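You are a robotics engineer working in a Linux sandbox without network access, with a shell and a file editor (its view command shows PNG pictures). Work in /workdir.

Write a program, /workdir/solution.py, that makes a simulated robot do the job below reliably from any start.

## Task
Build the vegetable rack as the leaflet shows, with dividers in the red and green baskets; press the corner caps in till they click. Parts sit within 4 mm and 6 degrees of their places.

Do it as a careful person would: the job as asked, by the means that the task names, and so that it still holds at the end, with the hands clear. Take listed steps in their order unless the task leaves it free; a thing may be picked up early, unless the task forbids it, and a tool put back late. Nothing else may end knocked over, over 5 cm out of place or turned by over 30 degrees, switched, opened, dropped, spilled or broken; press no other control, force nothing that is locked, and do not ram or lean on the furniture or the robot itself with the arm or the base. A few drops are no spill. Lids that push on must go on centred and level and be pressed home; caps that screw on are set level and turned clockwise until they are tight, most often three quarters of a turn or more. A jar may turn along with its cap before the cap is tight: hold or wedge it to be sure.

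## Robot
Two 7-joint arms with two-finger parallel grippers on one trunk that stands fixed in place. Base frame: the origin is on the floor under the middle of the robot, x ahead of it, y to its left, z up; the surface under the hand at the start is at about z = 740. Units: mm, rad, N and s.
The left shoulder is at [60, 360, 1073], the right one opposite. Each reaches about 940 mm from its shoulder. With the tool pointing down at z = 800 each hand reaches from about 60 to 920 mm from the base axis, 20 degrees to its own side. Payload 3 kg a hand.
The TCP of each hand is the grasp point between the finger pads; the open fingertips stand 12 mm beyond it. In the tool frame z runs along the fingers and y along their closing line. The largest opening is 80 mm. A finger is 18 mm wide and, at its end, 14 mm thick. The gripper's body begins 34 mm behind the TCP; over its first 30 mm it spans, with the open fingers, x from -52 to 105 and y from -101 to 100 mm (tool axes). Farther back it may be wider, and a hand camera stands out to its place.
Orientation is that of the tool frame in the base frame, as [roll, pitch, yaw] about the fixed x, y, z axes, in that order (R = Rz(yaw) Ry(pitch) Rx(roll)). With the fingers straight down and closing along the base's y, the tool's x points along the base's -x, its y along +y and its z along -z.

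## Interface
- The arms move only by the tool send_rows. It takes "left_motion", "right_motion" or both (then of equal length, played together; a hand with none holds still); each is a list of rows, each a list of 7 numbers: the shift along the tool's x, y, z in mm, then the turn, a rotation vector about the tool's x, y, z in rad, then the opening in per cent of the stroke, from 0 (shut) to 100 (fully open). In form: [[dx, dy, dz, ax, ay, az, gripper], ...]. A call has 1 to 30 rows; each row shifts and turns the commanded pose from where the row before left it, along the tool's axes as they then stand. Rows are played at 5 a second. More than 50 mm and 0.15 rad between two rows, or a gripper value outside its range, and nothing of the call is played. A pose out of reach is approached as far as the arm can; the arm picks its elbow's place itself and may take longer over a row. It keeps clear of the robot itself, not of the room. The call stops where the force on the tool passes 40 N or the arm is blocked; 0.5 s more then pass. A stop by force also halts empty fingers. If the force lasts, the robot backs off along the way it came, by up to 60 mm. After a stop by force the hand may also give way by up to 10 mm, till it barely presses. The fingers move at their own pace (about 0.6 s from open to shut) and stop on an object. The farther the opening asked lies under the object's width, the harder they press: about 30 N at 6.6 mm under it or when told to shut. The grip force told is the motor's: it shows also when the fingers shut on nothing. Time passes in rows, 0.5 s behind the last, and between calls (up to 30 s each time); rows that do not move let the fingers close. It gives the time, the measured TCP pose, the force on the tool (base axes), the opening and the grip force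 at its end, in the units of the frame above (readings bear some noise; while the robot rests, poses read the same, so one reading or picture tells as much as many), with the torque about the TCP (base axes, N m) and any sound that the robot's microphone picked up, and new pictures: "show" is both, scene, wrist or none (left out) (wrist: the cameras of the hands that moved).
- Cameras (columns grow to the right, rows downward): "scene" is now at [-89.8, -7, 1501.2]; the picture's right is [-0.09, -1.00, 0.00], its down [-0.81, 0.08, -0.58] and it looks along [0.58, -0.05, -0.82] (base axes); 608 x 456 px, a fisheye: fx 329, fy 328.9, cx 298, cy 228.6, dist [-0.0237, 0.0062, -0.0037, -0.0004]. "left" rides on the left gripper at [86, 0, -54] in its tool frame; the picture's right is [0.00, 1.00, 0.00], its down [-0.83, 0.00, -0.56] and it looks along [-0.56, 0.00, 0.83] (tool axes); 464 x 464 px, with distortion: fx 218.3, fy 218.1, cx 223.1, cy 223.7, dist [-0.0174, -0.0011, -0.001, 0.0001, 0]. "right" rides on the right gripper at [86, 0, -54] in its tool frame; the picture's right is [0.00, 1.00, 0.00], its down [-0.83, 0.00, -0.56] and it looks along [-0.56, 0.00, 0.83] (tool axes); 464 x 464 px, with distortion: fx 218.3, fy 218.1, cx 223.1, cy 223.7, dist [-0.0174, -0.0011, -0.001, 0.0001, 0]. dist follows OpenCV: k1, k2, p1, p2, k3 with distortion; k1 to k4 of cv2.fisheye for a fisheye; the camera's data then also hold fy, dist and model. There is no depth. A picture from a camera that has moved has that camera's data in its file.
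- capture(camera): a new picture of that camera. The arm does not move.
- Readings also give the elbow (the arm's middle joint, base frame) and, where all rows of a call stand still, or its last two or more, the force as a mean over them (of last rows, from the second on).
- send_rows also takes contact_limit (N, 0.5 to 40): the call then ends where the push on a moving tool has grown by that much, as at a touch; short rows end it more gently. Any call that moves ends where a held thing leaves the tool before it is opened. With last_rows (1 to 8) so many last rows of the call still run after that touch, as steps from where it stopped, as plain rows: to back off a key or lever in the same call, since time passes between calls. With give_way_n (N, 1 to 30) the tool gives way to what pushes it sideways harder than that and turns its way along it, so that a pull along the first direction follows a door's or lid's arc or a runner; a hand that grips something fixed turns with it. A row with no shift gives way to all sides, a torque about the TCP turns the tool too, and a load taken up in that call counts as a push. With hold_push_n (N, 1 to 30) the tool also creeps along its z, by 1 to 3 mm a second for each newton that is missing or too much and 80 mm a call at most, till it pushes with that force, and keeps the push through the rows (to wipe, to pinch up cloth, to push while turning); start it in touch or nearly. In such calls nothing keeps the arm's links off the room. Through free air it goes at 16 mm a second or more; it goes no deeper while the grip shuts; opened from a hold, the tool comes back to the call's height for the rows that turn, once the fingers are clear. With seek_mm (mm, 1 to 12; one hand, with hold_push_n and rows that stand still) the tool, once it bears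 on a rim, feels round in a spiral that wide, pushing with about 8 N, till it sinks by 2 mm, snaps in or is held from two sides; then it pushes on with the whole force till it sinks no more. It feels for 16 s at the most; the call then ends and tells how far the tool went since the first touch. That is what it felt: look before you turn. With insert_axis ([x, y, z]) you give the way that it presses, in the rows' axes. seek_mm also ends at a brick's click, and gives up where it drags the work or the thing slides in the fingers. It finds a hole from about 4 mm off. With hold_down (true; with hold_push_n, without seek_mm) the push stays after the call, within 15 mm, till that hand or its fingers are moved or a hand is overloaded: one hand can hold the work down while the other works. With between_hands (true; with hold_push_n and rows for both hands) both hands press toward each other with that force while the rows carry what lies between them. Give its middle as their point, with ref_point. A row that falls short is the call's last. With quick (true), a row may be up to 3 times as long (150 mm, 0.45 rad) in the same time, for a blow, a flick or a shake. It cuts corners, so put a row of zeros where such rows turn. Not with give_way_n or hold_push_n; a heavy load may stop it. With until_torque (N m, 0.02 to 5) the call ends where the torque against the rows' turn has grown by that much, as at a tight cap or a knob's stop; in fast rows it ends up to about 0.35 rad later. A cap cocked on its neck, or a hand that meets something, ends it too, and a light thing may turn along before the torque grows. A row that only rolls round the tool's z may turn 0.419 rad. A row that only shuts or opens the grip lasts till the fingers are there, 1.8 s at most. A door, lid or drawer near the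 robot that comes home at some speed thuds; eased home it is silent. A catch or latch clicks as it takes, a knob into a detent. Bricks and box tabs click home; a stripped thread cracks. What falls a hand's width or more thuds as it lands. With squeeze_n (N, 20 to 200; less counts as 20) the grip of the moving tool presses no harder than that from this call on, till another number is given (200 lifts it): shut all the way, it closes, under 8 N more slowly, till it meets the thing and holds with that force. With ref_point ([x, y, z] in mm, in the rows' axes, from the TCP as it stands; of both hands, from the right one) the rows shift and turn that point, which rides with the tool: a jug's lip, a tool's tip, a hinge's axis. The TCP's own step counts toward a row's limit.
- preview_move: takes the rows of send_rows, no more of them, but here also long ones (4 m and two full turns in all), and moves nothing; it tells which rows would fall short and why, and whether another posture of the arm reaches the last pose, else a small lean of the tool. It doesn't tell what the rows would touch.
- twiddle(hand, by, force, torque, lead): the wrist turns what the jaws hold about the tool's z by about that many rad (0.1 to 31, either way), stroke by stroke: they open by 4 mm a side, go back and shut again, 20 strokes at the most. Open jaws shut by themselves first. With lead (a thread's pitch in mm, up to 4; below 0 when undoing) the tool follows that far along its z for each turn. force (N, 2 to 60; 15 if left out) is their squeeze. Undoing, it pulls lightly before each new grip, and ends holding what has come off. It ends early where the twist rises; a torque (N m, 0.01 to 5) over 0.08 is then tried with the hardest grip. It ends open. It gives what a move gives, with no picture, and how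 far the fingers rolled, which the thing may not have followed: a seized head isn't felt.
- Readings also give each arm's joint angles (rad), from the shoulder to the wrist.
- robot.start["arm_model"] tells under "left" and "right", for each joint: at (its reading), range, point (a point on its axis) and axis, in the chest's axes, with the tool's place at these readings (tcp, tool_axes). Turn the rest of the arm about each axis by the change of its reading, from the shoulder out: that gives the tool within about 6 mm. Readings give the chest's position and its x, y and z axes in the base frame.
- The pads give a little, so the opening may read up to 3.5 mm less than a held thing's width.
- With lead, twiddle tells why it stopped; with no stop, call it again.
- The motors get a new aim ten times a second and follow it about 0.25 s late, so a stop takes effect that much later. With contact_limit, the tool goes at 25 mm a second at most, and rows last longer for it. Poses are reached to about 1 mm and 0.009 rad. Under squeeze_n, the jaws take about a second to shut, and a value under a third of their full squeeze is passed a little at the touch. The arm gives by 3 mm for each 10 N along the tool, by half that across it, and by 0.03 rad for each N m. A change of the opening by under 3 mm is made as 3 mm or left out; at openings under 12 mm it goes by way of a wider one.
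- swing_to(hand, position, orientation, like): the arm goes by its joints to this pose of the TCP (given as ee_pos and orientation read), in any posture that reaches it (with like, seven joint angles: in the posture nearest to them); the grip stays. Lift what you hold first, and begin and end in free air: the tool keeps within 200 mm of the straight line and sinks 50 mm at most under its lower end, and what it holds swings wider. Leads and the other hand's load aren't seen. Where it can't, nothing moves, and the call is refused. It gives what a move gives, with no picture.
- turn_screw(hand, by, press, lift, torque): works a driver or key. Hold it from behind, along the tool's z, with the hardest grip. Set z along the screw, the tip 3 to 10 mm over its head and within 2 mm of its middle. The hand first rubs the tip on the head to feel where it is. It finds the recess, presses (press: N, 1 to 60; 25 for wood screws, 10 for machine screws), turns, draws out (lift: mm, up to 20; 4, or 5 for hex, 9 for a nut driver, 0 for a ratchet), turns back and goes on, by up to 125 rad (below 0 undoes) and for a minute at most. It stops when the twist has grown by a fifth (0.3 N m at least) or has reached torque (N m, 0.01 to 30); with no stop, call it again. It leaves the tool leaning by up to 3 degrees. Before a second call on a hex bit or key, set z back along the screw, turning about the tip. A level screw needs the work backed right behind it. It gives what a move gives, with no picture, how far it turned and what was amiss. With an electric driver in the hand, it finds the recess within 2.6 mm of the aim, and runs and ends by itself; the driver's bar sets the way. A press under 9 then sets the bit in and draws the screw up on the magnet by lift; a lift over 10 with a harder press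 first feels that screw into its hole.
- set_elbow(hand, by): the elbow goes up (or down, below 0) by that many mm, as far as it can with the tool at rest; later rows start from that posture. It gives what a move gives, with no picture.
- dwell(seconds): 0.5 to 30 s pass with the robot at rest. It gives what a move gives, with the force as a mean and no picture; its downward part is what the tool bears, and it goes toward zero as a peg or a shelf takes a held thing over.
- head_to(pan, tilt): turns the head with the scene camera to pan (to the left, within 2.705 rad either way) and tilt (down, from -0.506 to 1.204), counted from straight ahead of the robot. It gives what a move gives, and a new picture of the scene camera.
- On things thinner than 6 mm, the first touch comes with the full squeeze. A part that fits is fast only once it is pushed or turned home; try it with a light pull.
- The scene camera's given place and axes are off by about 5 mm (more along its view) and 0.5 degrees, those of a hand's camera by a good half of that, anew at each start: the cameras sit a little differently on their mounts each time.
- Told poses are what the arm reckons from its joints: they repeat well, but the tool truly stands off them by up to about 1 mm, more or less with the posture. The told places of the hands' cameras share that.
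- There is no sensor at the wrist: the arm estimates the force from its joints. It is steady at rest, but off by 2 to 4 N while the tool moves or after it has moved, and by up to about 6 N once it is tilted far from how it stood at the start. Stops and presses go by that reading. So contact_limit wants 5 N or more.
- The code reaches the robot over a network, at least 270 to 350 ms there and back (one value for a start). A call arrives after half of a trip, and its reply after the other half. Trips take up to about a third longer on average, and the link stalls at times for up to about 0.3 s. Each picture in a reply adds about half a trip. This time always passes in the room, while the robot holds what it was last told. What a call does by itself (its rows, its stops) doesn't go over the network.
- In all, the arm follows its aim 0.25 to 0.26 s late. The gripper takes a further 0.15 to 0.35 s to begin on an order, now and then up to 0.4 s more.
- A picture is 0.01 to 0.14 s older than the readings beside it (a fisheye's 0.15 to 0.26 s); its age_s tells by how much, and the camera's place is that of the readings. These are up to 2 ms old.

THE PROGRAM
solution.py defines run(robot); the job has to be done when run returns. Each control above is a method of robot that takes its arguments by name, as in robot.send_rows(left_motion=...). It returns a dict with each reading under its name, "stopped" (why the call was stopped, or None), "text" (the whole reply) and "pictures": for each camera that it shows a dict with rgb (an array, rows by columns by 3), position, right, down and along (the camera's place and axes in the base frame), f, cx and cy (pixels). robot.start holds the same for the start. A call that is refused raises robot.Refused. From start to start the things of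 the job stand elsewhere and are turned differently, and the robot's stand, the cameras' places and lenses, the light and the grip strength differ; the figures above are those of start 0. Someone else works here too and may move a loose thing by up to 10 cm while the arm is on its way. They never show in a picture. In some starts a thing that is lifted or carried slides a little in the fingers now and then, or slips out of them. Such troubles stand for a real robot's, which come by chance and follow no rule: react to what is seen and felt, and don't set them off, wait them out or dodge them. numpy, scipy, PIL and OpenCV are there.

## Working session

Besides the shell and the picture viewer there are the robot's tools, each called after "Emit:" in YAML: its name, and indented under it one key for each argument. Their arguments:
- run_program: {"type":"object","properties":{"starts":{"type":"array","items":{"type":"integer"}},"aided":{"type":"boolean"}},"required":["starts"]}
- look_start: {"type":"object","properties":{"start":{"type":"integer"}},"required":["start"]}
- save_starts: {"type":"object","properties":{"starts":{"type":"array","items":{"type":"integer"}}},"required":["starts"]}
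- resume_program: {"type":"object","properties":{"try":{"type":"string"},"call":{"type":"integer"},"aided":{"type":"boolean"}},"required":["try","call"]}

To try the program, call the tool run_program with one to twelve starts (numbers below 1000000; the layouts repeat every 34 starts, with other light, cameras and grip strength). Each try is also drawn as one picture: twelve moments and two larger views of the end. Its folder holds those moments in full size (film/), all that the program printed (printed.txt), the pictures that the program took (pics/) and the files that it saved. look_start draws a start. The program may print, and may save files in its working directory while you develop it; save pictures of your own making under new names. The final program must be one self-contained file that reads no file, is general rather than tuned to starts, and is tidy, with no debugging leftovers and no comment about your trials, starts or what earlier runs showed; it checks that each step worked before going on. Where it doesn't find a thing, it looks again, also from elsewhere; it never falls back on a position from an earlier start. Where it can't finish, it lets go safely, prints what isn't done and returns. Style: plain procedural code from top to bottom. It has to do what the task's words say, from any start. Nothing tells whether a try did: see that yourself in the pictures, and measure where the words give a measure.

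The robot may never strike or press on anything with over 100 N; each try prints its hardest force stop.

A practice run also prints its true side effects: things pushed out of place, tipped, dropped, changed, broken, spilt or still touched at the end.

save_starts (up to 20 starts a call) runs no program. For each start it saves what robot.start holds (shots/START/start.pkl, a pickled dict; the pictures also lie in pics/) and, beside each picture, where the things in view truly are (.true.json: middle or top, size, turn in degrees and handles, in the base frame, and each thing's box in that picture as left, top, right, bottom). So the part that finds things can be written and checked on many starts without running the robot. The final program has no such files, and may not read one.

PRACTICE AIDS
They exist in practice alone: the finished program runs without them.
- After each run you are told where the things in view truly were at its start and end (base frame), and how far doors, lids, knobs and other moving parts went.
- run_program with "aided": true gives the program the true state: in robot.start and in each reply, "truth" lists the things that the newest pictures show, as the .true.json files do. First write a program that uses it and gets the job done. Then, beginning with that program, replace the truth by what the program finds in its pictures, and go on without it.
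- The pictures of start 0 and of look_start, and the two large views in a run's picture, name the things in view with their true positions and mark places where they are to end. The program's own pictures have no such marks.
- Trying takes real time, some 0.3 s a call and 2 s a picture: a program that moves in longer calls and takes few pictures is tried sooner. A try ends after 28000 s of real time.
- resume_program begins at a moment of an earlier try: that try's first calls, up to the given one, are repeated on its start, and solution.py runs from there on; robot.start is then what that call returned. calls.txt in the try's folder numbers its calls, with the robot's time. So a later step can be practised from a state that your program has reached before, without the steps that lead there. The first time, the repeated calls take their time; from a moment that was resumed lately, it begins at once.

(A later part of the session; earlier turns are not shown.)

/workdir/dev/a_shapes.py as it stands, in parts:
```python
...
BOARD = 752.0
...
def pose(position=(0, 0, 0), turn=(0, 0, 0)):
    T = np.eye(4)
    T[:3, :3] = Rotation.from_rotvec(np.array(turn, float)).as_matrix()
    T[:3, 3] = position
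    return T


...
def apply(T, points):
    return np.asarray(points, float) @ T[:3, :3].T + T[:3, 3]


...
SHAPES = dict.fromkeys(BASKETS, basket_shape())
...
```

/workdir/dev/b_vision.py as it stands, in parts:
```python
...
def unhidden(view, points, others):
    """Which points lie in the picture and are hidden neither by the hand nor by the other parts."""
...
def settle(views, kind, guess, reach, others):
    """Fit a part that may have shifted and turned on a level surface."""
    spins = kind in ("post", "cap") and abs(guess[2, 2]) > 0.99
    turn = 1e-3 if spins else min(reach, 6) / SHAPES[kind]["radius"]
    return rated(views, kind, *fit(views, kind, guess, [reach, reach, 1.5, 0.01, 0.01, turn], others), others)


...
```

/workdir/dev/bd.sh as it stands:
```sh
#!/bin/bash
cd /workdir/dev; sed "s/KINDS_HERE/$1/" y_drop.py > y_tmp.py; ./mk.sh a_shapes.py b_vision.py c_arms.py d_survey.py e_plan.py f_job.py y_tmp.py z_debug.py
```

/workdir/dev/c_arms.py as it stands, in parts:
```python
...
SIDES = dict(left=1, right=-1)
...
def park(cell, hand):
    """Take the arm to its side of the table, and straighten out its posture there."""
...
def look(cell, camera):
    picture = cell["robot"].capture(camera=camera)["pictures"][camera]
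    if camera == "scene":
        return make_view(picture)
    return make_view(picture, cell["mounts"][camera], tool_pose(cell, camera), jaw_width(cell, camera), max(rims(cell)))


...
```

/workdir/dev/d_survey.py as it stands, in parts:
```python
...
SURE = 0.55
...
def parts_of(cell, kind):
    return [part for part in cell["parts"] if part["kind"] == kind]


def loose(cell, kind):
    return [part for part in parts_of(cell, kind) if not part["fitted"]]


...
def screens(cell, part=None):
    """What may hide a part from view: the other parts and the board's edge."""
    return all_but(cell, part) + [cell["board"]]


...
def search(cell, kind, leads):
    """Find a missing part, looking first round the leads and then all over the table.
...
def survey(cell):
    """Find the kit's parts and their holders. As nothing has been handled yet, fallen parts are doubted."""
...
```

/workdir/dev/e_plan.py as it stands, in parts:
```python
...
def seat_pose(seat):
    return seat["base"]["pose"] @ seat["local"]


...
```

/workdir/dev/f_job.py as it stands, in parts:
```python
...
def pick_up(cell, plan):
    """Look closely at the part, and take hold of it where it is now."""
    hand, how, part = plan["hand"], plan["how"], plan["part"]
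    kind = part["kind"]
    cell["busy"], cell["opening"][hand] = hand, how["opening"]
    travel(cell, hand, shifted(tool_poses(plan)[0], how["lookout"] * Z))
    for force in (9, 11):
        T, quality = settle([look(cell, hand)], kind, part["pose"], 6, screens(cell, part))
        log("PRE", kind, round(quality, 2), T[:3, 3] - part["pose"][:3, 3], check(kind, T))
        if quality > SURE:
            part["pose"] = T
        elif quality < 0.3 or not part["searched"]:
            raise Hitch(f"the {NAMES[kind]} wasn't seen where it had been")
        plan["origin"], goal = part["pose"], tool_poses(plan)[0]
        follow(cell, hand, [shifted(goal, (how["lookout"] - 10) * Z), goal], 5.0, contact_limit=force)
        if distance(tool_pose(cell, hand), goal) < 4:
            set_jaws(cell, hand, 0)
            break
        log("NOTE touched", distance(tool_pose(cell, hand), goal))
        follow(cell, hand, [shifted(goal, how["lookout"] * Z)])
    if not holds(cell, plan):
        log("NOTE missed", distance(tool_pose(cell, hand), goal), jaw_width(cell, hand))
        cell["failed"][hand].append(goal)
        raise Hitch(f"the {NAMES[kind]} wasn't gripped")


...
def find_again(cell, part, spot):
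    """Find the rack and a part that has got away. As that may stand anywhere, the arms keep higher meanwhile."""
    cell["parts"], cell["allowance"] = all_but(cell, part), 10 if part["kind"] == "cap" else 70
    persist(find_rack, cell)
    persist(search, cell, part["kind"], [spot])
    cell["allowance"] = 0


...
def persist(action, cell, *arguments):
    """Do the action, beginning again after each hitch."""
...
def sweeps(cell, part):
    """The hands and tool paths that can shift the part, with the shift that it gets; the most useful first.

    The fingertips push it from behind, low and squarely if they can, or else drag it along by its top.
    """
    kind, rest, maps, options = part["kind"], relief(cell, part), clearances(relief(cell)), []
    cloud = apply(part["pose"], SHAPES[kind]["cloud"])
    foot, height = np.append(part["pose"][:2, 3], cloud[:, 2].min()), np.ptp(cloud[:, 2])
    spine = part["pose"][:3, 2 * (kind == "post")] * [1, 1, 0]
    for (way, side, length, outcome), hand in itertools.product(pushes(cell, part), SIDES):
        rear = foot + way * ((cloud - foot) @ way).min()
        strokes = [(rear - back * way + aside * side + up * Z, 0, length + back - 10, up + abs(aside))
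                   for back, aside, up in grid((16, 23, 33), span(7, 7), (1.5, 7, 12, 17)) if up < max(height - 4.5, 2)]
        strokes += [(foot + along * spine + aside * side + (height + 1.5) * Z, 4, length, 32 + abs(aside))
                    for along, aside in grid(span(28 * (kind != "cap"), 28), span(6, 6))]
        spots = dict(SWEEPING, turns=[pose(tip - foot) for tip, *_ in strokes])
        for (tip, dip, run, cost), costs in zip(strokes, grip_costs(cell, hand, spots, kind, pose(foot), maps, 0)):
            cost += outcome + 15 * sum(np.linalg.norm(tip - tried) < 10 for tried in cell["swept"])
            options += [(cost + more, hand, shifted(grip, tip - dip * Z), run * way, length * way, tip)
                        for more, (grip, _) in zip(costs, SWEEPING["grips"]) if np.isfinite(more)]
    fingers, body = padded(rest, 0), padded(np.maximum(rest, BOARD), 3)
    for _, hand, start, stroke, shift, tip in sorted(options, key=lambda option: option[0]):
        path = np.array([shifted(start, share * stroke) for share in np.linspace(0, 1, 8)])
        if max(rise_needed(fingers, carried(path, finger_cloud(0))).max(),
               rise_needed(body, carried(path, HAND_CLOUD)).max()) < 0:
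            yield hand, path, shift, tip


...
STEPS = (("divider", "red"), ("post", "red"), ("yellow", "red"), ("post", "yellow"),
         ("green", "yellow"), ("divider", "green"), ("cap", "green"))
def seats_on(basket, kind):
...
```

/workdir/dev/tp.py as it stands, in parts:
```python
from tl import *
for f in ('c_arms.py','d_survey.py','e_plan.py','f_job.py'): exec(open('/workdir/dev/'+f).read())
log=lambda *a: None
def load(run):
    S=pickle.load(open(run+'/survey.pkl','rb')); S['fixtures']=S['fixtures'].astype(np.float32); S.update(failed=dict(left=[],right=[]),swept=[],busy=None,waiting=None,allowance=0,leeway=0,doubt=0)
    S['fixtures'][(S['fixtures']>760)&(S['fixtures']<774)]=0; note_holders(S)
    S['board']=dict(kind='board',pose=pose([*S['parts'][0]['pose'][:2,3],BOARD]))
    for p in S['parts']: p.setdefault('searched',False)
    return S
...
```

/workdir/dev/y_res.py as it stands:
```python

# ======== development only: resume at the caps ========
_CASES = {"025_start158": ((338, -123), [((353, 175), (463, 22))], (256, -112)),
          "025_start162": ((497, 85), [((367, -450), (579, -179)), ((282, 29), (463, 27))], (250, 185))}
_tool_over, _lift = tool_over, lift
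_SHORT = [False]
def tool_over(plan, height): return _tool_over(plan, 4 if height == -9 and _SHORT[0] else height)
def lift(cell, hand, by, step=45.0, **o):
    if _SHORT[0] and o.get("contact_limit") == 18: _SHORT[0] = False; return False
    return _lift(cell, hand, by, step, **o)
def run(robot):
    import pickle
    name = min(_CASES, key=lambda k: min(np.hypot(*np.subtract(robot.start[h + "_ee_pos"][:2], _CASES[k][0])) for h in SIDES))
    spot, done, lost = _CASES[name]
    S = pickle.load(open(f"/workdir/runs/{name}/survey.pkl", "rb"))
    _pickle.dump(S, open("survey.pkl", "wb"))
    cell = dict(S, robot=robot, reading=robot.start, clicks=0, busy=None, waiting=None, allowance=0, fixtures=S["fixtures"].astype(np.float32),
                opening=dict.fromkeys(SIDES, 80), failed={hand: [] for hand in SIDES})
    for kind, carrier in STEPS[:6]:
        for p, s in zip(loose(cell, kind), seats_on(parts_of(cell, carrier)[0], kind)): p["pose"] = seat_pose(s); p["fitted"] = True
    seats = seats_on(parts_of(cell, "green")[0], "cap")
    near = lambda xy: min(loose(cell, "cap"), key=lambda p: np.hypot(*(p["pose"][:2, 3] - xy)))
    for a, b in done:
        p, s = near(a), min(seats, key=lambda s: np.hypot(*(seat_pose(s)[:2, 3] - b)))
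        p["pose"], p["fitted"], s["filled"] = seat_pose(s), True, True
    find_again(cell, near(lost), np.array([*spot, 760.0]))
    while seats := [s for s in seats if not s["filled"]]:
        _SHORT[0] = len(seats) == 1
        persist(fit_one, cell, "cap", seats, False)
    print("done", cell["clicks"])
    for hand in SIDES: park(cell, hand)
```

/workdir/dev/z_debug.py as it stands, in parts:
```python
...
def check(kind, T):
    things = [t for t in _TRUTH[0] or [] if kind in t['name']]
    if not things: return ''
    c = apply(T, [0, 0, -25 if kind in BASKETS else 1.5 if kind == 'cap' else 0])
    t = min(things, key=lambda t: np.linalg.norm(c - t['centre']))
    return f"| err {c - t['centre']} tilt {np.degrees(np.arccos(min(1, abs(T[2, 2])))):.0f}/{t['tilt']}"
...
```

```bash
cd /workdir/dev && python3 - <<'E'
import re
s=open('f_job.py').read()
s=s.replace('''        T, quality = settle([look(cell, hand)], kind, part["pose"], 6, screens(cell, part))
        log("PRE", kind, round(quality, 2), T[:3, 3] - part["pose"][:3, 3], check(kind, T))
        if quality > SURE:
            part["pose"] = T
        elif quality < 0.3 or not part["searched"]:
''','''        view, others = look(cell, hand), screens(cell, part)
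        T, quality = settle([view], kind, part["pose"], 6, others)
        in_sight = unhidden(view, apply(part["pose"], SHAPES[kind]["cloud"]), others).mean() > 0.6
        log("PRE", kind, round(quality, 2), in_sight, T[:3, 3] - part["pose"][:3, 3], check(kind, T))
        if quality > SURE:
            part["pose"] = T
        elif in_sight and quality < 0.3 or not part["searched"]:
''')
s=s.replace('''            cost += outcome + 15 * sum(np.linalg.norm(tip - tried) < 10 for tried in cell["swept"])
''','''            tries = sum(np.linalg.norm(tip - tried) < 10 for tried in cell["swept"])
            cost, dip = cost + outcome + 15 * tries, min(dip * (1 + tries), height + 1, 9)
''')
s=s.replace('''    The fingertips push it from behind, low and squarely if they can, or else drag it along by its top.
''','''    The fingertips push it from behind, low and squarely if they can, or else drag it along by its top,
    reaching deeper for that where they have been before.
''')
open('f_job.py','w').write(s)
E
cd ../runs; for r in 060_start460 060_start463; do echo $r; grep -n "^PLAN cap\|^HOME cap\|NOTE found cap" $r/log.txt | cut -c1-170 | head -30; done; sed -n 500,537p 060_start460/log.txt | cut -c1-150; sed -n 503,540p 060_start463/log.txt | cut -c1-150
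```

```text
060_start460
113:PLAN cap left -17.2 [566.01 152.43 764.04] [385.08 260.3  764.  ] [-1.18 -0.    0.   -1.27 -0.   -0.  ] [ 0.  0. 14.]
401:PLAN cap left 3.4 [385.08 260.3  764.  ] [ 461.86   72.61 1030.  ] [-0.49 -0.   -0.   -1.48  0.    0.  ] [-0.  0. 14.]
421:HOME cap 0.82 [ 0.63  0.4  -0.64] [ 0.  0. -0.] | err [ 0.35 -1.08 -1.14] tilt 0/0
422:PLAN cap right 5.1 [ 339.9  -406.31  763.44] [ 462.08 -132.57 1030.  ] [-0.16 -0.05  0.3  -1.57 -0.3  -0.  ] [ 0.59  0.   16.12]
454:NOTE found cap 0.81 [ 360.44 -390.84  763.43] 1.0 | err [-102.56 -464.84 -267.07] tilt 0/0
455:PLAN cap right 3.8 [ 360.44 -390.84  763.43] [ 461.97 -133.11 1030.  ] [-0.1  -0.02  0.15 -1.84 -0.14 -0.04] [ 0.3   0.   15.21]
486:NOTE found cap 0.85 [ 423.94 -298.    766.78] -1.0 | err [ -39.06 -372.   -266.72] tilt 0/0
487:PLAN cap left inf [ 423.94 -298.    766.78] [ 577.96 -133.55 1030.  ] [ 1.06 -1.43  0.8   2.33  1.09  1.03] [-1.99  0.   11.83]
488:PLAN cap left inf [ 423.94 -298.    766.78] [ 350.48 -385.25  763.  ] [ 1.06 -1.43  0.8   1.19  0.39 -0.16] [-1.99  0.   11.83]
489:PLAN cap right 24.9 [ 423.94 -298.    766.78] [ 500.    -30.25 1180.  ] [-0.35 -0.    0.   -0.95  1.28 -0.92] [  0.   0. -14.]
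497:PLAN cap left 17.1 [ 499.33  -29.9  1179.82] [ 579.     72.45 1030.  ] [-0.86 -0.62 -0.53  1.28 -0.72  0.21] [-1.18  0.68 16.92]
529:NOTE found cap 0.75 [509.86 -18.38 999.13] -1.0 | err [ 46.86 -92.38 -34.37] tilt 0/0
530:PLAN cap left inf [509.86 -18.38 999.13] [ 577.99 -133.59 1030.  ] [ 0.7  -1.05  1.26  2.33  1.09  1.03] [-1.99  0.   11.83]
531:PLAN cap left inf [509.86 -18.38 999.13] [ 350.57 -385.27  763.  ] [ 0.7  -1.05  1.26  1.19  0.39 -0.16] [-1.99  0.   11.83]
532:PLAN cap left 26.3 [509.86 -18.38 999.13] [ 500.    -30.27 1180.  ] [-0.87  0.   -0.   -0.86 -1.19 -1.02] [  0.   0. -14.]
561:NOTE found cap 0.73 [509.9  -18.77 998.98] -1.0 | err [ 46.9  -92.77 -34.52] tilt 0/0
562:PLAN cap left inf [509.9  -18.77 998.98] [ 577.97 -133.63 1030.  ] [ 0.7  -1.05  1.26  2.33  1.09  1.03] [-1.99  0.   11.83]
563:PLAN cap left inf [509.9  -18.77 998.98] [ 350.56 -385.29  763.  ] [ 0.7  -1.05  1.26  1.19  0.39 -0.16] [-1.99  0.   11.83]
564:PLAN cap left 26.3 [509.9  -18.77 998.98] [ 500.    -30.29 1180.  ] [-0.87  0.    0.   -0.86 -1.19 -1.02] [  0.   0. -14.]
593:NOTE found cap 0.74 [509.99 -18.35 999.19] -1.0 | err [ 46.99 -92.35 -34.31] tilt 0/0
594:PLAN cap left inf [509.99 -18.35 999.19] [ 578.11 -133.62 1030.  ] [ 0.7  -1.05  1.26  2.33  1.09  1.03] [-1.99  0.   11.83]
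595:PLAN cap left inf [509.99 -18.35 999.19] [ 350.7  -385.28  763.  ] [ 0.7  -1.05  1.26  1.19  0.39 -0.16] [-1.99  0.   11.83]
596:PLAN cap left 26.3 [509.99 -18.35 999.19] [ 500.    -30.28 1180.  ] [-0.87  0.   -0.   -0.86 -1.19 -1.02] [  0.   0. -14.]
625:NOTE found cap 0.75 [509.91 -18.05 999.04] -1.0 | err [ 46.91 -92.05 -34.46] tilt 0/0
626:PLAN cap left inf [509.91 -18.05 999.04] [ 577.88 -133.57 1030.  ] [ 0.7  -1.05  1.26  2.33  1.09  1.03] [-1.99  0.   11.83]
627:PLAN cap left inf [509.91 -18.05 999.04] [ 350.4  -385.28  763.  ] [ 0.7  -1.05  1.26  1.19  0.39 -0.16] [-1.99  0.   11.83]
628:PLAN cap left 26.3 [509.91 -18.05 999.04] [ 500.    -30.28 1180.  ] [-0.87  0.   -0.   -0.86 -1.19 -1.02] [  0.   0. -14.]
657:NOTE found cap 0.72 [510.21 -18.1  998.95] -1.0 | err [ 47.21 -92.1  -34.55] tilt 0/0
658:PLAN cap left inf [510.21 -18.1  998.95] [ 577.9  -133.54 1030.  ] [ 0.7  -1.05  1.26  2.33  1.09  1.03] [-1.99  0.   11.83]
659:PLAN cap left inf [510.21 -18.1  998.95] [ 350.42 -385.25  763.  ] [ 0.7  -1.05  1.26  1.19  0.39 -0.16] [-1.99  0.   11.83]
060_start463
117:PLAN cap left -12.6 [ 496.52 -186.71  763.98] [414.56 209.38 764.  ] [-0.93  0.24  0.18  1.45 -0.3   0.04] [-0.15 -0.57 16.12]
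151:NOTE found cap 0.71 [510.63 -74.81 766.91] -1.0 | err [ 153.63 -268.81   12.41] tilt 0/0
472:PLAN cap left inf [510.63 -74.81 766.91] [ 678.22 -183.77 1030.  ] [ 0.77 -1.14  1.18  2.29  1.13  0.99] [-1.99  0.   11.83]
473:PLAN cap left inf [510.63 -74.81 766.91] [ 450.41 -435.67  763.  ] [ 0.77 -1.14  1.18  1.11  0.38 -0.19] [-1.99  0.   11.83]
474:PLAN cap left inf [510.63 -74.81 766.91] [ 420.    -80.67 1020.  ] [ 0.77  0.   -0.   -2.63  1.37  0.76] [  0.   0. -14.]
503:NOTE found cap 0.71 [497.84 -73.85 757.53] 0.96 | err [ 141.21 -268.03    5.97] tilt 16/0
504:PLAN cap left inf [497.84 -73.85 757.53] [ 678.62 -183.95 1030.  ] [-3.22 -0.02  1.76  2.29  1.13  0.99] [-1.99  0.   11.83]
505:PLAN cap left inf [497.84 -73.85 757.53] [ 450.76 -435.87  763.  ] [-3.22 -0.02  1.76  1.1   0.38 -0.19] [-1.99  0.   11.83]
506:PLAN cap left inf [497.84 -73.85 757.53] [ 420.    -80.87 1020.  ] [-2.48  0.96 -2.7  -2.63  1.37  0.76] [  0.   0. -14.]
534:NOTE found cap 0.83 [528.4  -75.35 766.73] -1.0 | err [ 171.4  -269.35   12.23] tilt 0/0
535:PLAN cap left inf [528.4  -75.35 766.73] [ 678.76 -183.83 1030.  ] [ 0.75 -1.12  1.2   2.29  1.13  0.99] [-1.99  0.   11.83]
536:PLAN cap left inf [528.4  -75.35 766.73] [ 450.85 -435.77  763.  ] [ 0.75 -1.12  1.2   1.1   0.38 -0.19] [-1.99  0.   11.83]
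537:PLAN cap left inf [528.4  -75.35 766.73] [ 420.    -80.77 1020.  ] [ 0.75 -0.   -0.   -2.63  1.37  0.76] [  0.   0. -14.]
564:NOTE found cap 0.81 [528.47 -75.41 766.74] -1.0 | err [ 171.47 -269.41   12.24] tilt 0/0
565:PLAN cap left inf [528.47 -75.41 766.74] [ 678.69 -184.03 1030.  ] [ 0.75 -1.12  1.2   2.29  1.13  0.99] [-1.99  0.   11.83]
566:PLAN cap left inf [528.47 -75.41 766.74] [ 450.81 -435.96  763.  ] [ 0.75 -1.12  1.2   1.1   0.38 -0.19] [-1.99  0.   11.83]
567:PLAN cap left inf [528.47 -75.41 766.74] [ 420.    -80.96 1020.  ] [ 0.75 -0.   -0.   -2.63  1.37  0.76] [  0.   0. -14.]
594:NOTE found cap 0.83 [528.26 -75.59 766.74] -1.0 | err [ 171.26 -269.59   12.24] tilt 0/0
595:PLAN cap left inf [528.26 -75.59 766.74] [ 678.79 -183.99 1030.  ] [ 0.75 -1.12  1.2   2.29  1.13  0.99] [-1.99  0.   11.83]
596:PLAN cap left inf [528.26 -75.59 766.74] [ 450.89 -435.93  763.  ] [ 0.75 -1.12  1.2   1.1   0.38 -0.19] [-1.99  0.   11.83]
597:PLAN cap left inf [528.26 -75.59 766.74] [ 420.    -80.93 1020.  ] [ 0.75 -0.   -0.   -2.63  1.37  0.76] [  0.   0. -14.]
624:NOTE found cap 0.82 [526.67 -74.9  766.85] -1.0 | err [ 169.67 -268.9    12.35] tilt 0/0
625:PLAN cap left inf [526.67 -74.9  766.85] [ 678.49 -183.97 1030.  ] [ 0.75 -1.12  1.2   2.29  1.13  0.99] [-1.99  0.   11.83]
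626:PLAN cap left inf [526.67 -74.9  766.85] [ 450.65 -435.88  763.  ] [ 0.75 -1.12  1.2   1.1   0.38 -0.19] [-1.99  0.   11.83]
627:PLAN cap left inf [526.67 -74.9  766.85] [ 420.    -80.88 1020.  ] [ 0.75 -0.   -0.   -2.63  1.37  0.76] [  0.   0. -14.]
655:NOTE found cap 0.82 [529.31 -73.85 766.76] -1.0 | err [ 172.31 -267.85   12.26] tilt 0/0
656:PLAN cap left inf [529.31 -73.85 766.76] [ 678.7  -183.95 1030.  ] [ 0.74 -1.11  1.21  2.29  1.13  0.99] [-1.99  0.   11.83]
657:PLAN cap left inf [529.31 -73.85 766.76] [ 450.8 -435.9  763. ] [ 0.74 -1.11  1.21  1.1   0.38 -0.19] [-1.99  0.   11.83]
658:PLAN cap left inf [529.31 -73.85 766.76] [ 420.   -80.9 1020. ] [ 0.75 -0.   -0.   -2.63  1.37  0.76] [  0.   0. -14.]
687:NOTE found cap 0.82 [529.34 -74.04 766.64] -1.0 | err [ 172.34 -268.04   12.14] tilt 0/0
PRE cap 0.65 [ 3.34  7.69 -0.95] | err [ 39.35 -94.74 146.88] tilt 90/0
382 l 8 9 t 914.1 [499.5, -5.3, 1180.0] [3.135, 0.822, 1.771] F [-0.1, -2.0, -1.2] w 36.7 q [ 0.24 -0.24  0.33  2.24  1.01  0.74 -1.42]
383 l 1  t 915.5 [498.1, -5.4, 1179.8] [3.138, 0.82, 1.775] F [-5.4, -3.9, -1.1] w 21.6 q [ 0.24 -0.24  0.34  2.24  1.01  0.75 -1.42]
384 r 1  t 917.5 [501.5, -45.0, 1179.3] [2.391, 1.571, -2.332] F [-1.9, 0.6, 3.6] w 34.4 q [-0.16 -0.18  0.42  2.38  1.79  1.4  -2.23] heard: thud sto
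HITCH the right arm stopped: stopped in row 1 (left hand): the held thing left the tool; the commanded pose is now the measured one
385 l 1  t 918.9 [499.7, -4.3, 1179.5] [3.136, 0.82, 1.779] F [-0.6, -2.4, -2.2] w 37.0 q [ 0.24 -0.24  0.33  2.24  1.01  0.74 -1.41]
386 l 2  t 920.1 [499.7, -3.9, 1230.0] [3.138, 0.819, 1.78] F [1.7, -3.6, -0.1] w 37.0 q [ 0.22 -0.28  0.32  2.16  0.93  0.83 -1.31]
387 l 25  t 925.9 [330.8, 669.5, 1148.6] [-3.14, 0.002, -2.646] F [0.6, 0.0, -0.9] w 37.0 q [-0.75 -0.47 -0.09  2.34 -0.04  1.26 -0.32]
388 r 19  t 930.7 [478.4, -12.8, 1170.5] [-3.137, 0.002, 2.762] F [0.1, 0.4, 1.3] w 79.5 q [-0.5  -0.15  1.13  1.88  0.13  1.33  0.97]
389 capture right taken
390 r 8  t 933.6 [483.3, -56.6, 1169.4] [3.135, 0.007, -2.517] F [0.6, 1.6, -0.1] w 79.5 q [-0.34 -0.22  0.88  1.97  0.18  1.31 -0.14]
391 capture right taken
392 r 8  t 936.5 [524.1, -75.4, 1169.8] [3.136, 0.0, -1.515] F [-0.6, 1.3, 1.8] w 79.5 q [-0.26 -0.08  0.78  1.88  0.06  1.33 -1.12]
393 capture right taken
NOTE rack 0.74 [ 0.09 -0.01 -0.31] | err [-0.44 -0.23 -0.31] tilt 0/0
394 r 17  t 942.9 [461.5, -6.3, 1098.3] [-3.14, 0.004, 2.787] F [0.3, 1.5, 1.9] w 79.5 q [-0.36 -0.12  1.04  2.06  0.11  1.14  1.  ]
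395 capture right taken
396 r 9  t 946.0 [467.2, -47.1, 1099.4] [-3.14, 0.003, -2.484] F [1.1, 2.1, 2.2] w 79.5 q [-0.23 -0.19  0.84  2.14  0.15  1.13 -0.12]
397 capture right taken
398 r 8  t 948.9 [506.7, -65.3, 1099.2] [3.14, 0.002, -1.482] F [-1.0, 2.2, -0.8] w 79.5 q [-0.17 -0.08  0.73  2.06  0.06  1.14 -1.12]
399 capture right taken
NOTE search cap [503.37 -20.73 929.  ] [(np.float64(0.75), array([509.87, -18.7 , 999.06]), np.float64(-1.0), np.True_), (np.float64(0.67), array([509
400 r 16  t 969.9 [468.5, -3.1, 1088.8] [-3.135, 0.005, 2.782] F [1.8, 0.5, 1.5] w 79.5 q [-0.13 -0.04  0.84  2.05  0.02  1.12  1.06]
401 capture right taken
402 r 9  t 973.0 [474.1, -46.3, 1088.6] [3.136, 0.002, -2.491] F [0.1, 3.8, 0.3] w 79.5 q [-0.09 -0.13  0.71  2.14  0.1   1.1  -0.08]
403 capture right taken
404 r 8  t 975.9 [513.3, -63.3, 1089.6] [3.14, -0.002, -1.491] F [-0.9, 1.5, 0.0] w 79.5 q [-0.06 -0.04  0.63  2.05  0.02  1.12 -1.09]
405 capture right taken
NOTE search cap [509.87 -18.7  999.06] [(np.float64(0.75), array([509.86, -18.38, 999.13]), np.float64(-1.0), np.True_), (np.float64(0.7), array([509.
NOTE found cap 0.75 [509.86 -18.38 999.13] -1.0 | err [ 46.86 -92.38 -34.37] tilt 0/0
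PLAN cap left inf [509.86 -18.38 999.13] [ 577.99 -133.59 1030.  ] [ 0.7  -1.05  1.26  2.33  1.09  1.03] [-1.99  0.   11.83]
PLAN cap left inf [509.86 -18.38 999.13] [ 350.57 -385.27  763.  ] [ 0.7  -1.05  1.26  1.19  0.39 -0.16] [-1.99  0.   11.83]
PLAN cap left 26.3 [509.86 -18.38 999.13] [ 500.    -30.27 1180.  ] [-0.87  0.   -0.   -0.86 -1.19 -1.02] [  0.   0. -14.]
406 r 22  t 997.8 [328.5, -670.5, 1148.6] [3.138, 0.003, 2.644] F [1.6, 1.7, -0.6] w 79.5 q [-0.85 -0.47 -0.01  2.34  0.    1.26 -0.36]
409 l 26  t 1006.4 [513.6, -17.9, 1051.1] [-3.14, 0.001, 1.578] F [0.2, -0.4, 0.4] w 33.9 q [ 0.15  0.17  0.58  1.94 -0.1   1.06 -0.8 ]
410 capture left taken
PRE cap 0.0 [0. 0. 0.] | err [ 46.86 -92.38 -34.37] tilt 0/0
HITCH the cap wasn't seen where it had been
NOTE found cap 0.71 [497.84 -73.85 757.53] 0.96 | err [ 141.21 -268.03    5.97] tilt 16/0
PLAN cap left inf [497.84 -73.85 757.53] [ 678.62 -183.95 1030.  ] [-3.22 -0.02  1.76  2.29  1.13  0.99] [-1.99  0.   11.83]
PLAN cap left inf [497.84 -73.85 757.53] [ 450.76 -435.87  763.  ] [-3.22 -0.02  1.76  1.1   0.38 -0.19] [-1.99  0.   11.83]
PLAN cap left inf [497.84 -73.85 757.53] [ 420.    -80.87 1020.  ] [-2.48  0.96 -2.7  -2.63  1.37  0.76] [  0.   0. -14.]
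NOTE sweep right [30.  0.  0.] [453.16 -80.85 756.69] [ 0.31  0.   -0.95]
384 r 16  t 996.7 [449.1, -81.0, 806.0] [3.141, 0.32, 3.136] F [-2.1, -0.5, -0.2] w 0.0 q [-1.82 -0.42  2.57  2.59  0.19 -0.03  0.63]
385 r 12 8 t 1000.1 [449.5, -80.8, 770.6] [-3.14, 0.318, -3.137] F [-1.6, -0.5, 0.7] w 0.0 q [-1.96 -0.52  2.71  2.55  0.19 -0.11  0.63]
386 r 30 12 t 1007.0 [495.5, -80.5, 771.4] [-3.14, 0.317, 3.138] F [-3.3, 0.4, 1.5] w 0.0 q [-2.07 -0.56  2.74  2.44  0.16 -0.06  0.59]
387 r 5 12 t 1009.0 [503.4, -81.1, 770.9] [-3.14, 0.317, 3.138] F [-2.5, 0.9, 0.8] w 0.0 q [-2.1  -0.57  2.75  2.42  0.15 -0.05  0.58]
388 r 2  t 1010.4 [503.6, -80.8, 820.8] [3.141, 0.317, 3.138] F [-2.2, -0.4, 1.4] w 0.0 q [-1.97 -0.43  2.61  2.46  0.14  0.05  0.58]
389 r 17  t 1014.8 [580.7, -58.2, 1171.5] [3.136, 0.0, 2.609] F [-2.5, -0.5, 1.8] w 79.5 q [-1.62 -0.25  2.03  1.65  0.23  1.38  0.9 ]
390 capture right taken
391 r 8  t 1017.9 [580.3, -101.0, 1169.3] [-3.138, 0.0, -2.682] F [-2.2, -0.5, 1.9] w 79.5 q [-1.67 -0.11  2.08  1.74  0.1   1.34 -0.07]
392 capture right taken
393 r 8  t 1021.0 [616.0, -125.3, 1170.2] [3.138, -0.002, -1.677] F [-1.7, 0.5, 0.4] w 79.5 q [-1.89 -0.21  2.19  1.64  0.18  1.38 -1.18]
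394 capture right taken
NOTE rack 0.77 [ 0.09  0.1  -0.35] | err [-0.13  0.2  -0.35] tilt 0/0
395 r 18  t 1028.0 [429.7, -58.3, 921.8] [3.141, 0.002, 2.986] F [-2.2, 0.3, 1.4] w 79.5 q [-1.54 -0.05  2.23  2.46  0.07  0.65  0.79]
396 capture right taken
397 r 4  t 1030.2 [431.0, -98.3, 922.1] [3.136, 0.002, -2.892] F [-1.6, -0.2, 0.3] w 79.5 q [-1.55  0.05  2.15  2.54 -0.07  0.63  0.41]
398 capture right taken
399 r 14  t 1034.5 [526.9, -118.5, 1084.5] [3.138, -0.009, -1.592] F [-1.9, 0.9, 0.9] w 79.5 q [-1.31  0.27  1.86  2.11 -0.29  1.14 -0.85]
400 capture right taken
NOTE search cap [527.84 -73.85 752.  ] [(np.float64(0.79), array([528.02, -75.95, 767.  ]), np.float64(-1.0), np.True_), (np.float64(0.65), array([528
401 r 18  t 1053.8 [429.9, -59.5, 856.8] [3.14, 0.0, 2.978] F [-2.6, 0.6, 1.1] w 79.5 q [-1.55 -0.3   2.29  2.46  0.46  0.52  0.52]
402 capture right taken
403 r 4  t 1056.2 [431.1, -99.7, 857.3] [3.137, 0.0, -2.889] F [-2.3, 1.2, 0.5] w 79.5 q [-1.62 -0.22  2.29  2.54  0.38  0.48  0.09]
404 capture right taken
405 r 18  t 1061.3 [525.3, -175.1, 1074.3] [3.14, 0.0, -1.593] F [-2.8, 1.2, 0.1] w 79.5 q [-1.43  0.46  1.92  2.2  -0.47  1.16 -0.81]
406 capture right taken
NOTE search cap [528.02 -75.95 767.  ] [(np.float64(0.83), array([528.4 , -75.35, 766.73]), np.float64(-1.0), np.True_), (np.float64(0.69), array([528
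NOTE found cap 0.83 [528.4  -75.35 766.73] -1.0 | err [ 171.4  -269.35   12.23] tilt 0/0
PLAN cap left inf [528.4  -75.35 766.73] [ 678.76 -183.83 1030.  ] [ 0.75 -1.12  1.2   2.29  1.13  0.99] [-1.99  0.   11.83]
PLAN cap left inf [528.4  -75.35 766.73] [ 450.85 -435.77  763.  ] [ 0.75 -1.12  1.2   1.1   0.38 -0.19] [-1.99  0.   11.83]
PLAN cap left inf [528.4  -75.35 766.73] [ 420.    -80.77 1020.  ] [ 0.75 -0.   -0.   -2.63  1.37  0.76] [  0.   0. -14.]
NOTE sweep right [-17.32 -10.     0.  ] [525.4  -70.15 780.23] [ 0.46  0.   -0.89]
408 r 22  t 1085.3 [521.1, -71.6, 825.7] [-3.14, 0.485, 3.136] F [-3.3, 0.5, 2.0] w 0.0 q [-1.86 -0.53  2.39  2.42 -0.62 -0.09  1.31]
409 r 12 8 t 1088.7 [520.0, -69.6, 791.3] [-3.14, 0.485, 3.138] F [-3.7, 0.9, 3.2] w 0.0 q [-1.87 -0.64  2.42  2.39 -0.58 -0.16  1.33]
```

```bash
cd /workdir/runs && python3 - <<'E'
import glob,re
for f in sorted(glob.glob('*/log.txt')):
    L=open(f).read().split('\n')
    for i,l in enumerate(L):
        if l.startswith('PLAN cap') and re.search(r'\[\s*-?0\.\s+-?0\.\s+-14\.\]\s*$',l) and ' inf ' not in l:
            out=[x[:130] for x in L[i+1:i+22] if x.startswith(('PRE','HITCH','HELD','HOME'))]
            if len(out)>1 and not (f.startswith('060_start460') and i>520): print(f,i,*out[:4],sep='\n   ')
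E
```

```text
016_start81/log.txt
   452
   PRE cap 0.64 [-2.05 -2.94 -0.2 ] | err [ -85.8  -356.62 -256.25] tilt 19/0
   HITCH the cap wasn't gripped
017_start94/log.txt
   411
   PRE cap 0.73 [ 0.68 -0.45 -0.02] | err [ 0.51 -0.36  0.28] tilt 0/180
   PRE cap 0.61 [ 0.71 -0.08 -0.41] | err [0.64 0.62 0.02] tilt 90/90
   HITCH own drop
020_start136/log.txt
   520
   PRE cap 0.81 [-0.13  0.13  0.02] | err [-0.77  0.    0.59] tilt 0/180
   PRE cap 0.63 [-0.5  -0.52 -0.5 ] | err [-0.76  0.08 -0.87] tilt 90/90
   HELD cap 0.77 [-0.23  0.67 -0.47] [0.   0.01 0.  ] | err [-0.88  0.22  1.38] tilt 1/0
025_start162/log.txt
   412
   PRE cap 0.59 [0.16 3.94 0.01] | err [-1.86  4.8   2.29] tilt 43/0
   HITCH the cap wasn't gripped
025_start162/log.txt
   471
   PRE cap 0.67 [-2.01  1.06 -0.02] | err [-4.15  1.76  2.06] tilt 38/0
   HITCH the cap wasn't gripped
043_start371/log.txt
   422
   PRE cap 0.78 [0.08 0.06 0.01] | err [ -81.27 -468.91 -266.51] tilt 0/0
   PRE cap 0.47 [1.92 6.84 0.06] | err [ 40.55 -93.77 148.26] tilt 90/0
   HELD cap 0.8 [-0.34  0.97  0.87] [0.   0.01 0.  ] | err [ -78.92  115.19 -204.88] tilt 1/0
043_start373/log.txt
   426
   PRE cap 0.85 [ 0.1  -0.46  0.  ] | err [ 230.27 -523.78   12.86] tilt 0/0
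   PRE cap 0.65 [-0.73  6.74  0.66] | err [ 196.8  -321.66  415.66] tilt 90/0
   HELD cap 0.76 [-5.33  0.22  3.8 ] [-0.   -0.03 -0.  ] | err [ 159.97 -225.38  317.67] tilt 2/0
043_start377/log.txt
   378
   PRE cap 0.76 [ 0.34  0.09 -0.01] | err [-0.28 -0.09  0.57] tilt 0/180
   PRE cap 0.61 [ 2.04 -3.37 -0.96] | err [ 1.26 -3.54 -0.47] tilt 90/90
   HELD cap 0.66 [-0.78 -0.13  0.29] [-0.    0.07 -0.  ] | err [0.85 2.01 3.74] tilt 4/6
054_start442/log.txt
   100
   PRE cap 0.8 [ 1.15 -0.01 -0.07] 
   PRE cap 0.58 [-0.53  6.94 -0.29] 
   HITCH the left arm stopped: stopped in row 10 (left hand): the held thing left the tool; the commanded pose is now the measured on
054_start442/log.txt
   485
   PRE cap 0.67 [-0.43  0.13 -0.01] 
   PRE cap 0.65 [-0.46 -0.24  0.02] 
   HELD cap 0.93 [ 0.2  -0.27  0.96] [-0.   -0.01 -0.  ] 
060_start460/log.txt
   488
   PRE cap 0.84 [-0.01 -0.27  0.04] | err [ -39.07 -372.27 -266.67] tilt 0/0
   PRE cap 0.65 [ 3.34  7.69 -0.95] | err [ 39.35 -94.74 146.88] tilt 90/0
   HITCH the right arm stopped: stopped in row 1 (left hand): the held thing left the tool; the commanded pose is now the measured on
060_start467/log.txt
   514
   PRE cap 0.8 [-0.24 -0.09  0.01] | err [ -15.23 -252.77 -266.59] tilt 0/0
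   PRE cap 0.54 [ 0.49 -0.43  0.06] | err [-13.66 102.87 147.76] tilt 90/0
   HELD cap 0.86 [-1.09 -0.44  1.02] [-0.   -0.02 -0.  ] | err [  1.15 206.16  56.4 ] tilt 1/0
```

```bash
cd /workdir/dev && python3 - <<'E'
s=open('f_job.py').read()
s=s.replace('''        T, quality = settle([view], kind, part["pose"], 6, others)
        in_sight''','''        T, quality = settle([view], kind, part["pose"], 2 if cell["waiting"] else 6, others)
        in_sight''')
open('f_job.py','w').write(s)
open('y_tmp.py','w').write('''

# ======== development only: resume at the caps ========
_CASES = {"060_start460": ((513, -63), [((566, 152), (462, 73))], (340, -406), (510, -18, 999)),
          "060_start463": ((525, -175), [], (496, -187), (528, -75, 760))}
def run(robot):
    import pickle
    name = min(_CASES, key=lambda k: np.hypot(*np.subtract(robot.start["right_ee_pos"][:2], _CASES[k][0])))
    _, done, lost, spot = _CASES[name]
    S = pickle.load(open(f"/workdir/runs/{name}/survey.pkl", "rb"))
    _pickle.dump(S, open("survey.pkl", "wb"))
    cell = dict(S, robot=robot, reading=robot.start, clicks=0, busy="right", waiting=None, allowance=0, fixtures=S["fixtures"].astype(np.float32),
                opening=dict.fromkeys(SIDES, 80), failed={hand: [] for hand in SIDES}, leeway=0, doubt=0, swept=[])
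    cell["board"] = dict(kind="board", pose=pose([*parts_of(cell, "red")[0]["pose"][:2, 3], BOARD]))
    for kind, carrier in STEPS[:6]:
        for p, s in zip(loose(cell, kind), seats_on(parts_of(cell, carrier)[0], kind)): p["pose"] = seat_pose(s); p["fitted"] = True
    seats = seats_on(parts_of(cell, "green")[0], "cap")
    near = lambda xy: min(loose(cell, "cap"), key=lambda p: np.hypot(*(p["pose"][:2, 3] - xy)))
    for a, b in done:
        p, s = near(a), min(seats, key=lambda s: np.hypot(*(seat_pose(s)[:2, 3] - b)))
        p["pose"], p["fitted"], s["filled"] = seat_pose(s), True, True
    find_again(cell, near(lost), np.array(spot, float))
    try:
        while seats := [s for s in seats if not s["filled"]]:
            persist(fit_one, cell, "cap", seats, False)
    except Failure as f: print("FAIL", f)
    print("done", cell["clicks"])
    for hand in SIDES: park(cell, hand)
''')
E
./mk.sh a_shapes.py b_vision.py c_arms.py d_survey.py e_plan.py f_job.py y_tmp.py z_debug.py; sed -n 403,408p ../runs/060_start460/calls.txt | cut -c1-150; sed -n 404,409p ../runs/060_start463/calls.txt | cut -c1-150
```

```text
built
403 973.3 s capture
404 975.9 s send_rows
405 976.2 s capture
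406 997.8 s send_rows
407 998.1 s preview_move
408 998.4 s preview_move
404 1056.5 s capture
405 1061.3 s send_rows
406 1061.6 s capture
407 1080.0 s preview_move
408 1085.3 s send_rows
409 1088.7 s send_rows
```

Emit:
resume_program:
  try: "060_start460"
  call: 405
  aided: true

```text
start 460: the program ran to its end; ended at 1156 s after 74 calls; force stops 0; side effects: none; picture: runs/061_start460/film.png
truly, at the start (base frame, mm): yellow rack basket middle [566.0, 322.0, 777.0], turned -93.0 degrees; green rack basket middle [563.0, -372.0, 777.0], turned -135.0 degrees; rack post middle [385.0, 120.0, 800.0], turned -90.0 degrees; rack post middle [385.0, 185.0, 800.0], turned -90.0 degrees; rack post middle [315.0, 120.0, 800.0], turned -90.0 degrees; rack post middle [315.0, 185.0, 800.0], turned -90.0 degrees; rack post middle [385.0, -180.0, 800.0], turned -90.0 degrees; rack post middle [385.0, -245.0, 800.0], turned -90.0 degrees; rack post middle [315.0, -180.0, 800.0], turned -90.0 degrees; rack post middle [315.0, -245.0, 800.0], turned -90.0 degrees; basket divider middle [350.0, 45.0, 780.0], turned -90.0 degrees; basket divider middle [350.0, -5.0, 780.0], turned -90.0 degrees; basket divider middle [350.0, -55.0, 780.0], turned -90.0 degrees; basket divider middle [350.0, -105.0, 780.0], turned -90.0 degrees; corner cap middle [566.0, 152.0, 765.0], turned 118.0 degrees; corner cap middle [316.0, 295.0, 765.0], turned -96.0 degrees
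truly, at the end (base frame, mm): yellow rack basket middle [520.0, -30.0, 895.0], turned -90.0 degrees; green rack basket middle [521.0, -30.0, 1005.0], turned -90.0 degrees; rack post middle [462.0, -133.0, 840.0], turned -123.0 degrees; rack post middle [462.0, 73.0, 840.0], turned -105.0 degrees; rack post middle [463.0, 73.0, 950.0], turned -94.0 degrees; rack post middle [579.0, 73.0, 950.0], turned -105.0 degrees; rack post middle [578.0, -133.0, 840.0], turned 153.0 degrees; rack post middle [578.0, 73.0, 840.0], turned -76.0 degrees; rack post middle [462.0, -133.0, 950.0], turned -60.0 degrees; rack post middle [578.0, -133.0, 950.0], turned -77.0 degrees; basket divider middle [520.0, 7.0, 1012.0], turned -90.0 degrees; basket divider middle [520.0, 7.0, 792.0], turned -90.0 degrees; basket divider middle [521.0, -66.0, 1012.0], turned -90.0 degrees; corner cap middle [463.0, 73.0, 1032.0], turned 45.0 degrees; corner cap middle [579.0, -133.0, 1032.0], turned -171.0 degrees; corner cap middle [463.0, -133.0, 1032.0], turned -173.0 degrees
done 3
```

Emit:
resume_program:
  try: "060_start463"
  call: 406
  aided: true

```text
start 463: the program ran to its end; ended at 3637 s after 786 calls; force stops 3, the hardest at 40 N; side effects: none; picture: runs/062_start463/film.png
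truly, at the start (base frame, mm): yellow rack basket middle [638.0, 276.0, 777.0], turned 81.0 degrees; green rack basket middle [642.0, -444.0, 777.0], turned 4.0 degrees; rack post middle [485.0, 70.0, 800.0], turned -90.0 degrees; rack post middle [485.0, 135.0, 800.0], turned -90.0 degrees; rack post middle [415.0, 70.0, 800.0], turned -90.0 degrees; rack post middle [415.0, 135.0, 800.0], turned -90.0 degrees; rack post middle [485.0, -230.0, 800.0], turned -90.0 degrees; rack post middle [485.0, -295.0, 800.0], turned -90.0 degrees; rack post middle [415.0, -230.0, 800.0], turned -90.0 degrees; rack post middle [415.0, -295.0, 800.0], turned -90.0 degrees; basket divider middle [450.0, -5.0, 780.0], turned -90.0 degrees; basket divider middle [450.0, -55.0, 780.0], turned -90.0 degrees; basket divider middle [450.0, -105.0, 780.0], turned -90.0 degrees; basket divider middle [450.0, -155.0, 780.0], turned -90.0 degrees; corner cap middle [453.0, 251.0, 765.0], turned 14.0 degrees; corner cap middle [357.0, 194.0, 753.0], turned 116.0 degrees
truly, at the end (base frame, mm): yellow rack basket middle [621.0, -81.0, 895.0], turned 90.0 degrees; green rack basket middle [621.0, -80.0, 1005.0], turned 90.0 degrees; rack post middle [562.0, 22.0, 840.0], turned -90.0 degrees; rack post middle [563.0, 22.0, 950.0], turned -104.0 degrees; rack post middle [679.0, 23.0, 950.0], turned -105.0 degrees; rack post middle [678.0, 23.0, 840.0], turned -72.0 degrees; rack post middle [562.0, -184.0, 840.0], turned 160.0 degrees; rack post middle [563.0, -184.0, 950.0], turned -89.0 degrees; basket divider middle [621.0, -44.0, 1012.0], turned -90.0 degrees; basket divider middle [620.0, -117.0, 792.0], turned -90.0 degrees; basket divider middle [622.0, -116.0, 1012.0], turned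 90.0 degrees; corner cap middle [680.0, -183.0, 1032.0], turned -31.0 degrees; corner cap middle [679.0, 23.0, 1032.0], turned 117.0 degrees; corner cap middle [564.0, -184.0, 1032.0], turned 26.0 degrees; corner cap middle [529.0, -78.0, 765.0], turned -85.0 degrees; chai holder middle [480.0, 740.0, 749.0], turned -90.0 degrees
Trying again, as the cap needs a new grip.
Trying again, as the cap needs a new grip.
Trying again, as the cap needs a new grip.
Trying again, as the cap needs a new grip.
Trying again, as the cap needs a new grip.
Trying again, as the cap needs a new grip.
Trying again, as the cap needs a new grip.
Trying again, as the cap needs a new grip.
Trying again, as the cap needs a new grip.
Trying again, as the cap needs a new grip.
Trying again, as the cap needs a new grip.
Trying again, as the cap needs a new grip.
Trying again, as the cap needs a new grip.
Trying again, as the cap needs a new grip.
Trying again, as the cap needs a new grip.
Trying again, as the cap needs a new grip.
Trying again, as the cap needs a new grip.
Trying again, as the cap needs a new grip.
Trying again, as the cap needs a new grip.
Trying again, as the cap needs a new grip.
Trying again, as the cap needs a new grip.
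Trying again, as the cap needs a new grip.
Trying again, as the cap needs a new grip.
Trying again, as the cap needs a new grip.
Trying again, as the cap needs a new grip.
Trying again, as the cap needs a new grip.
Trying again, as the cap needs a new grip.
Trying again, as the cap needs a new grip.
Trying again, as the cap needs a new grip.
FAIL a step keeps going wrong
done 3
```

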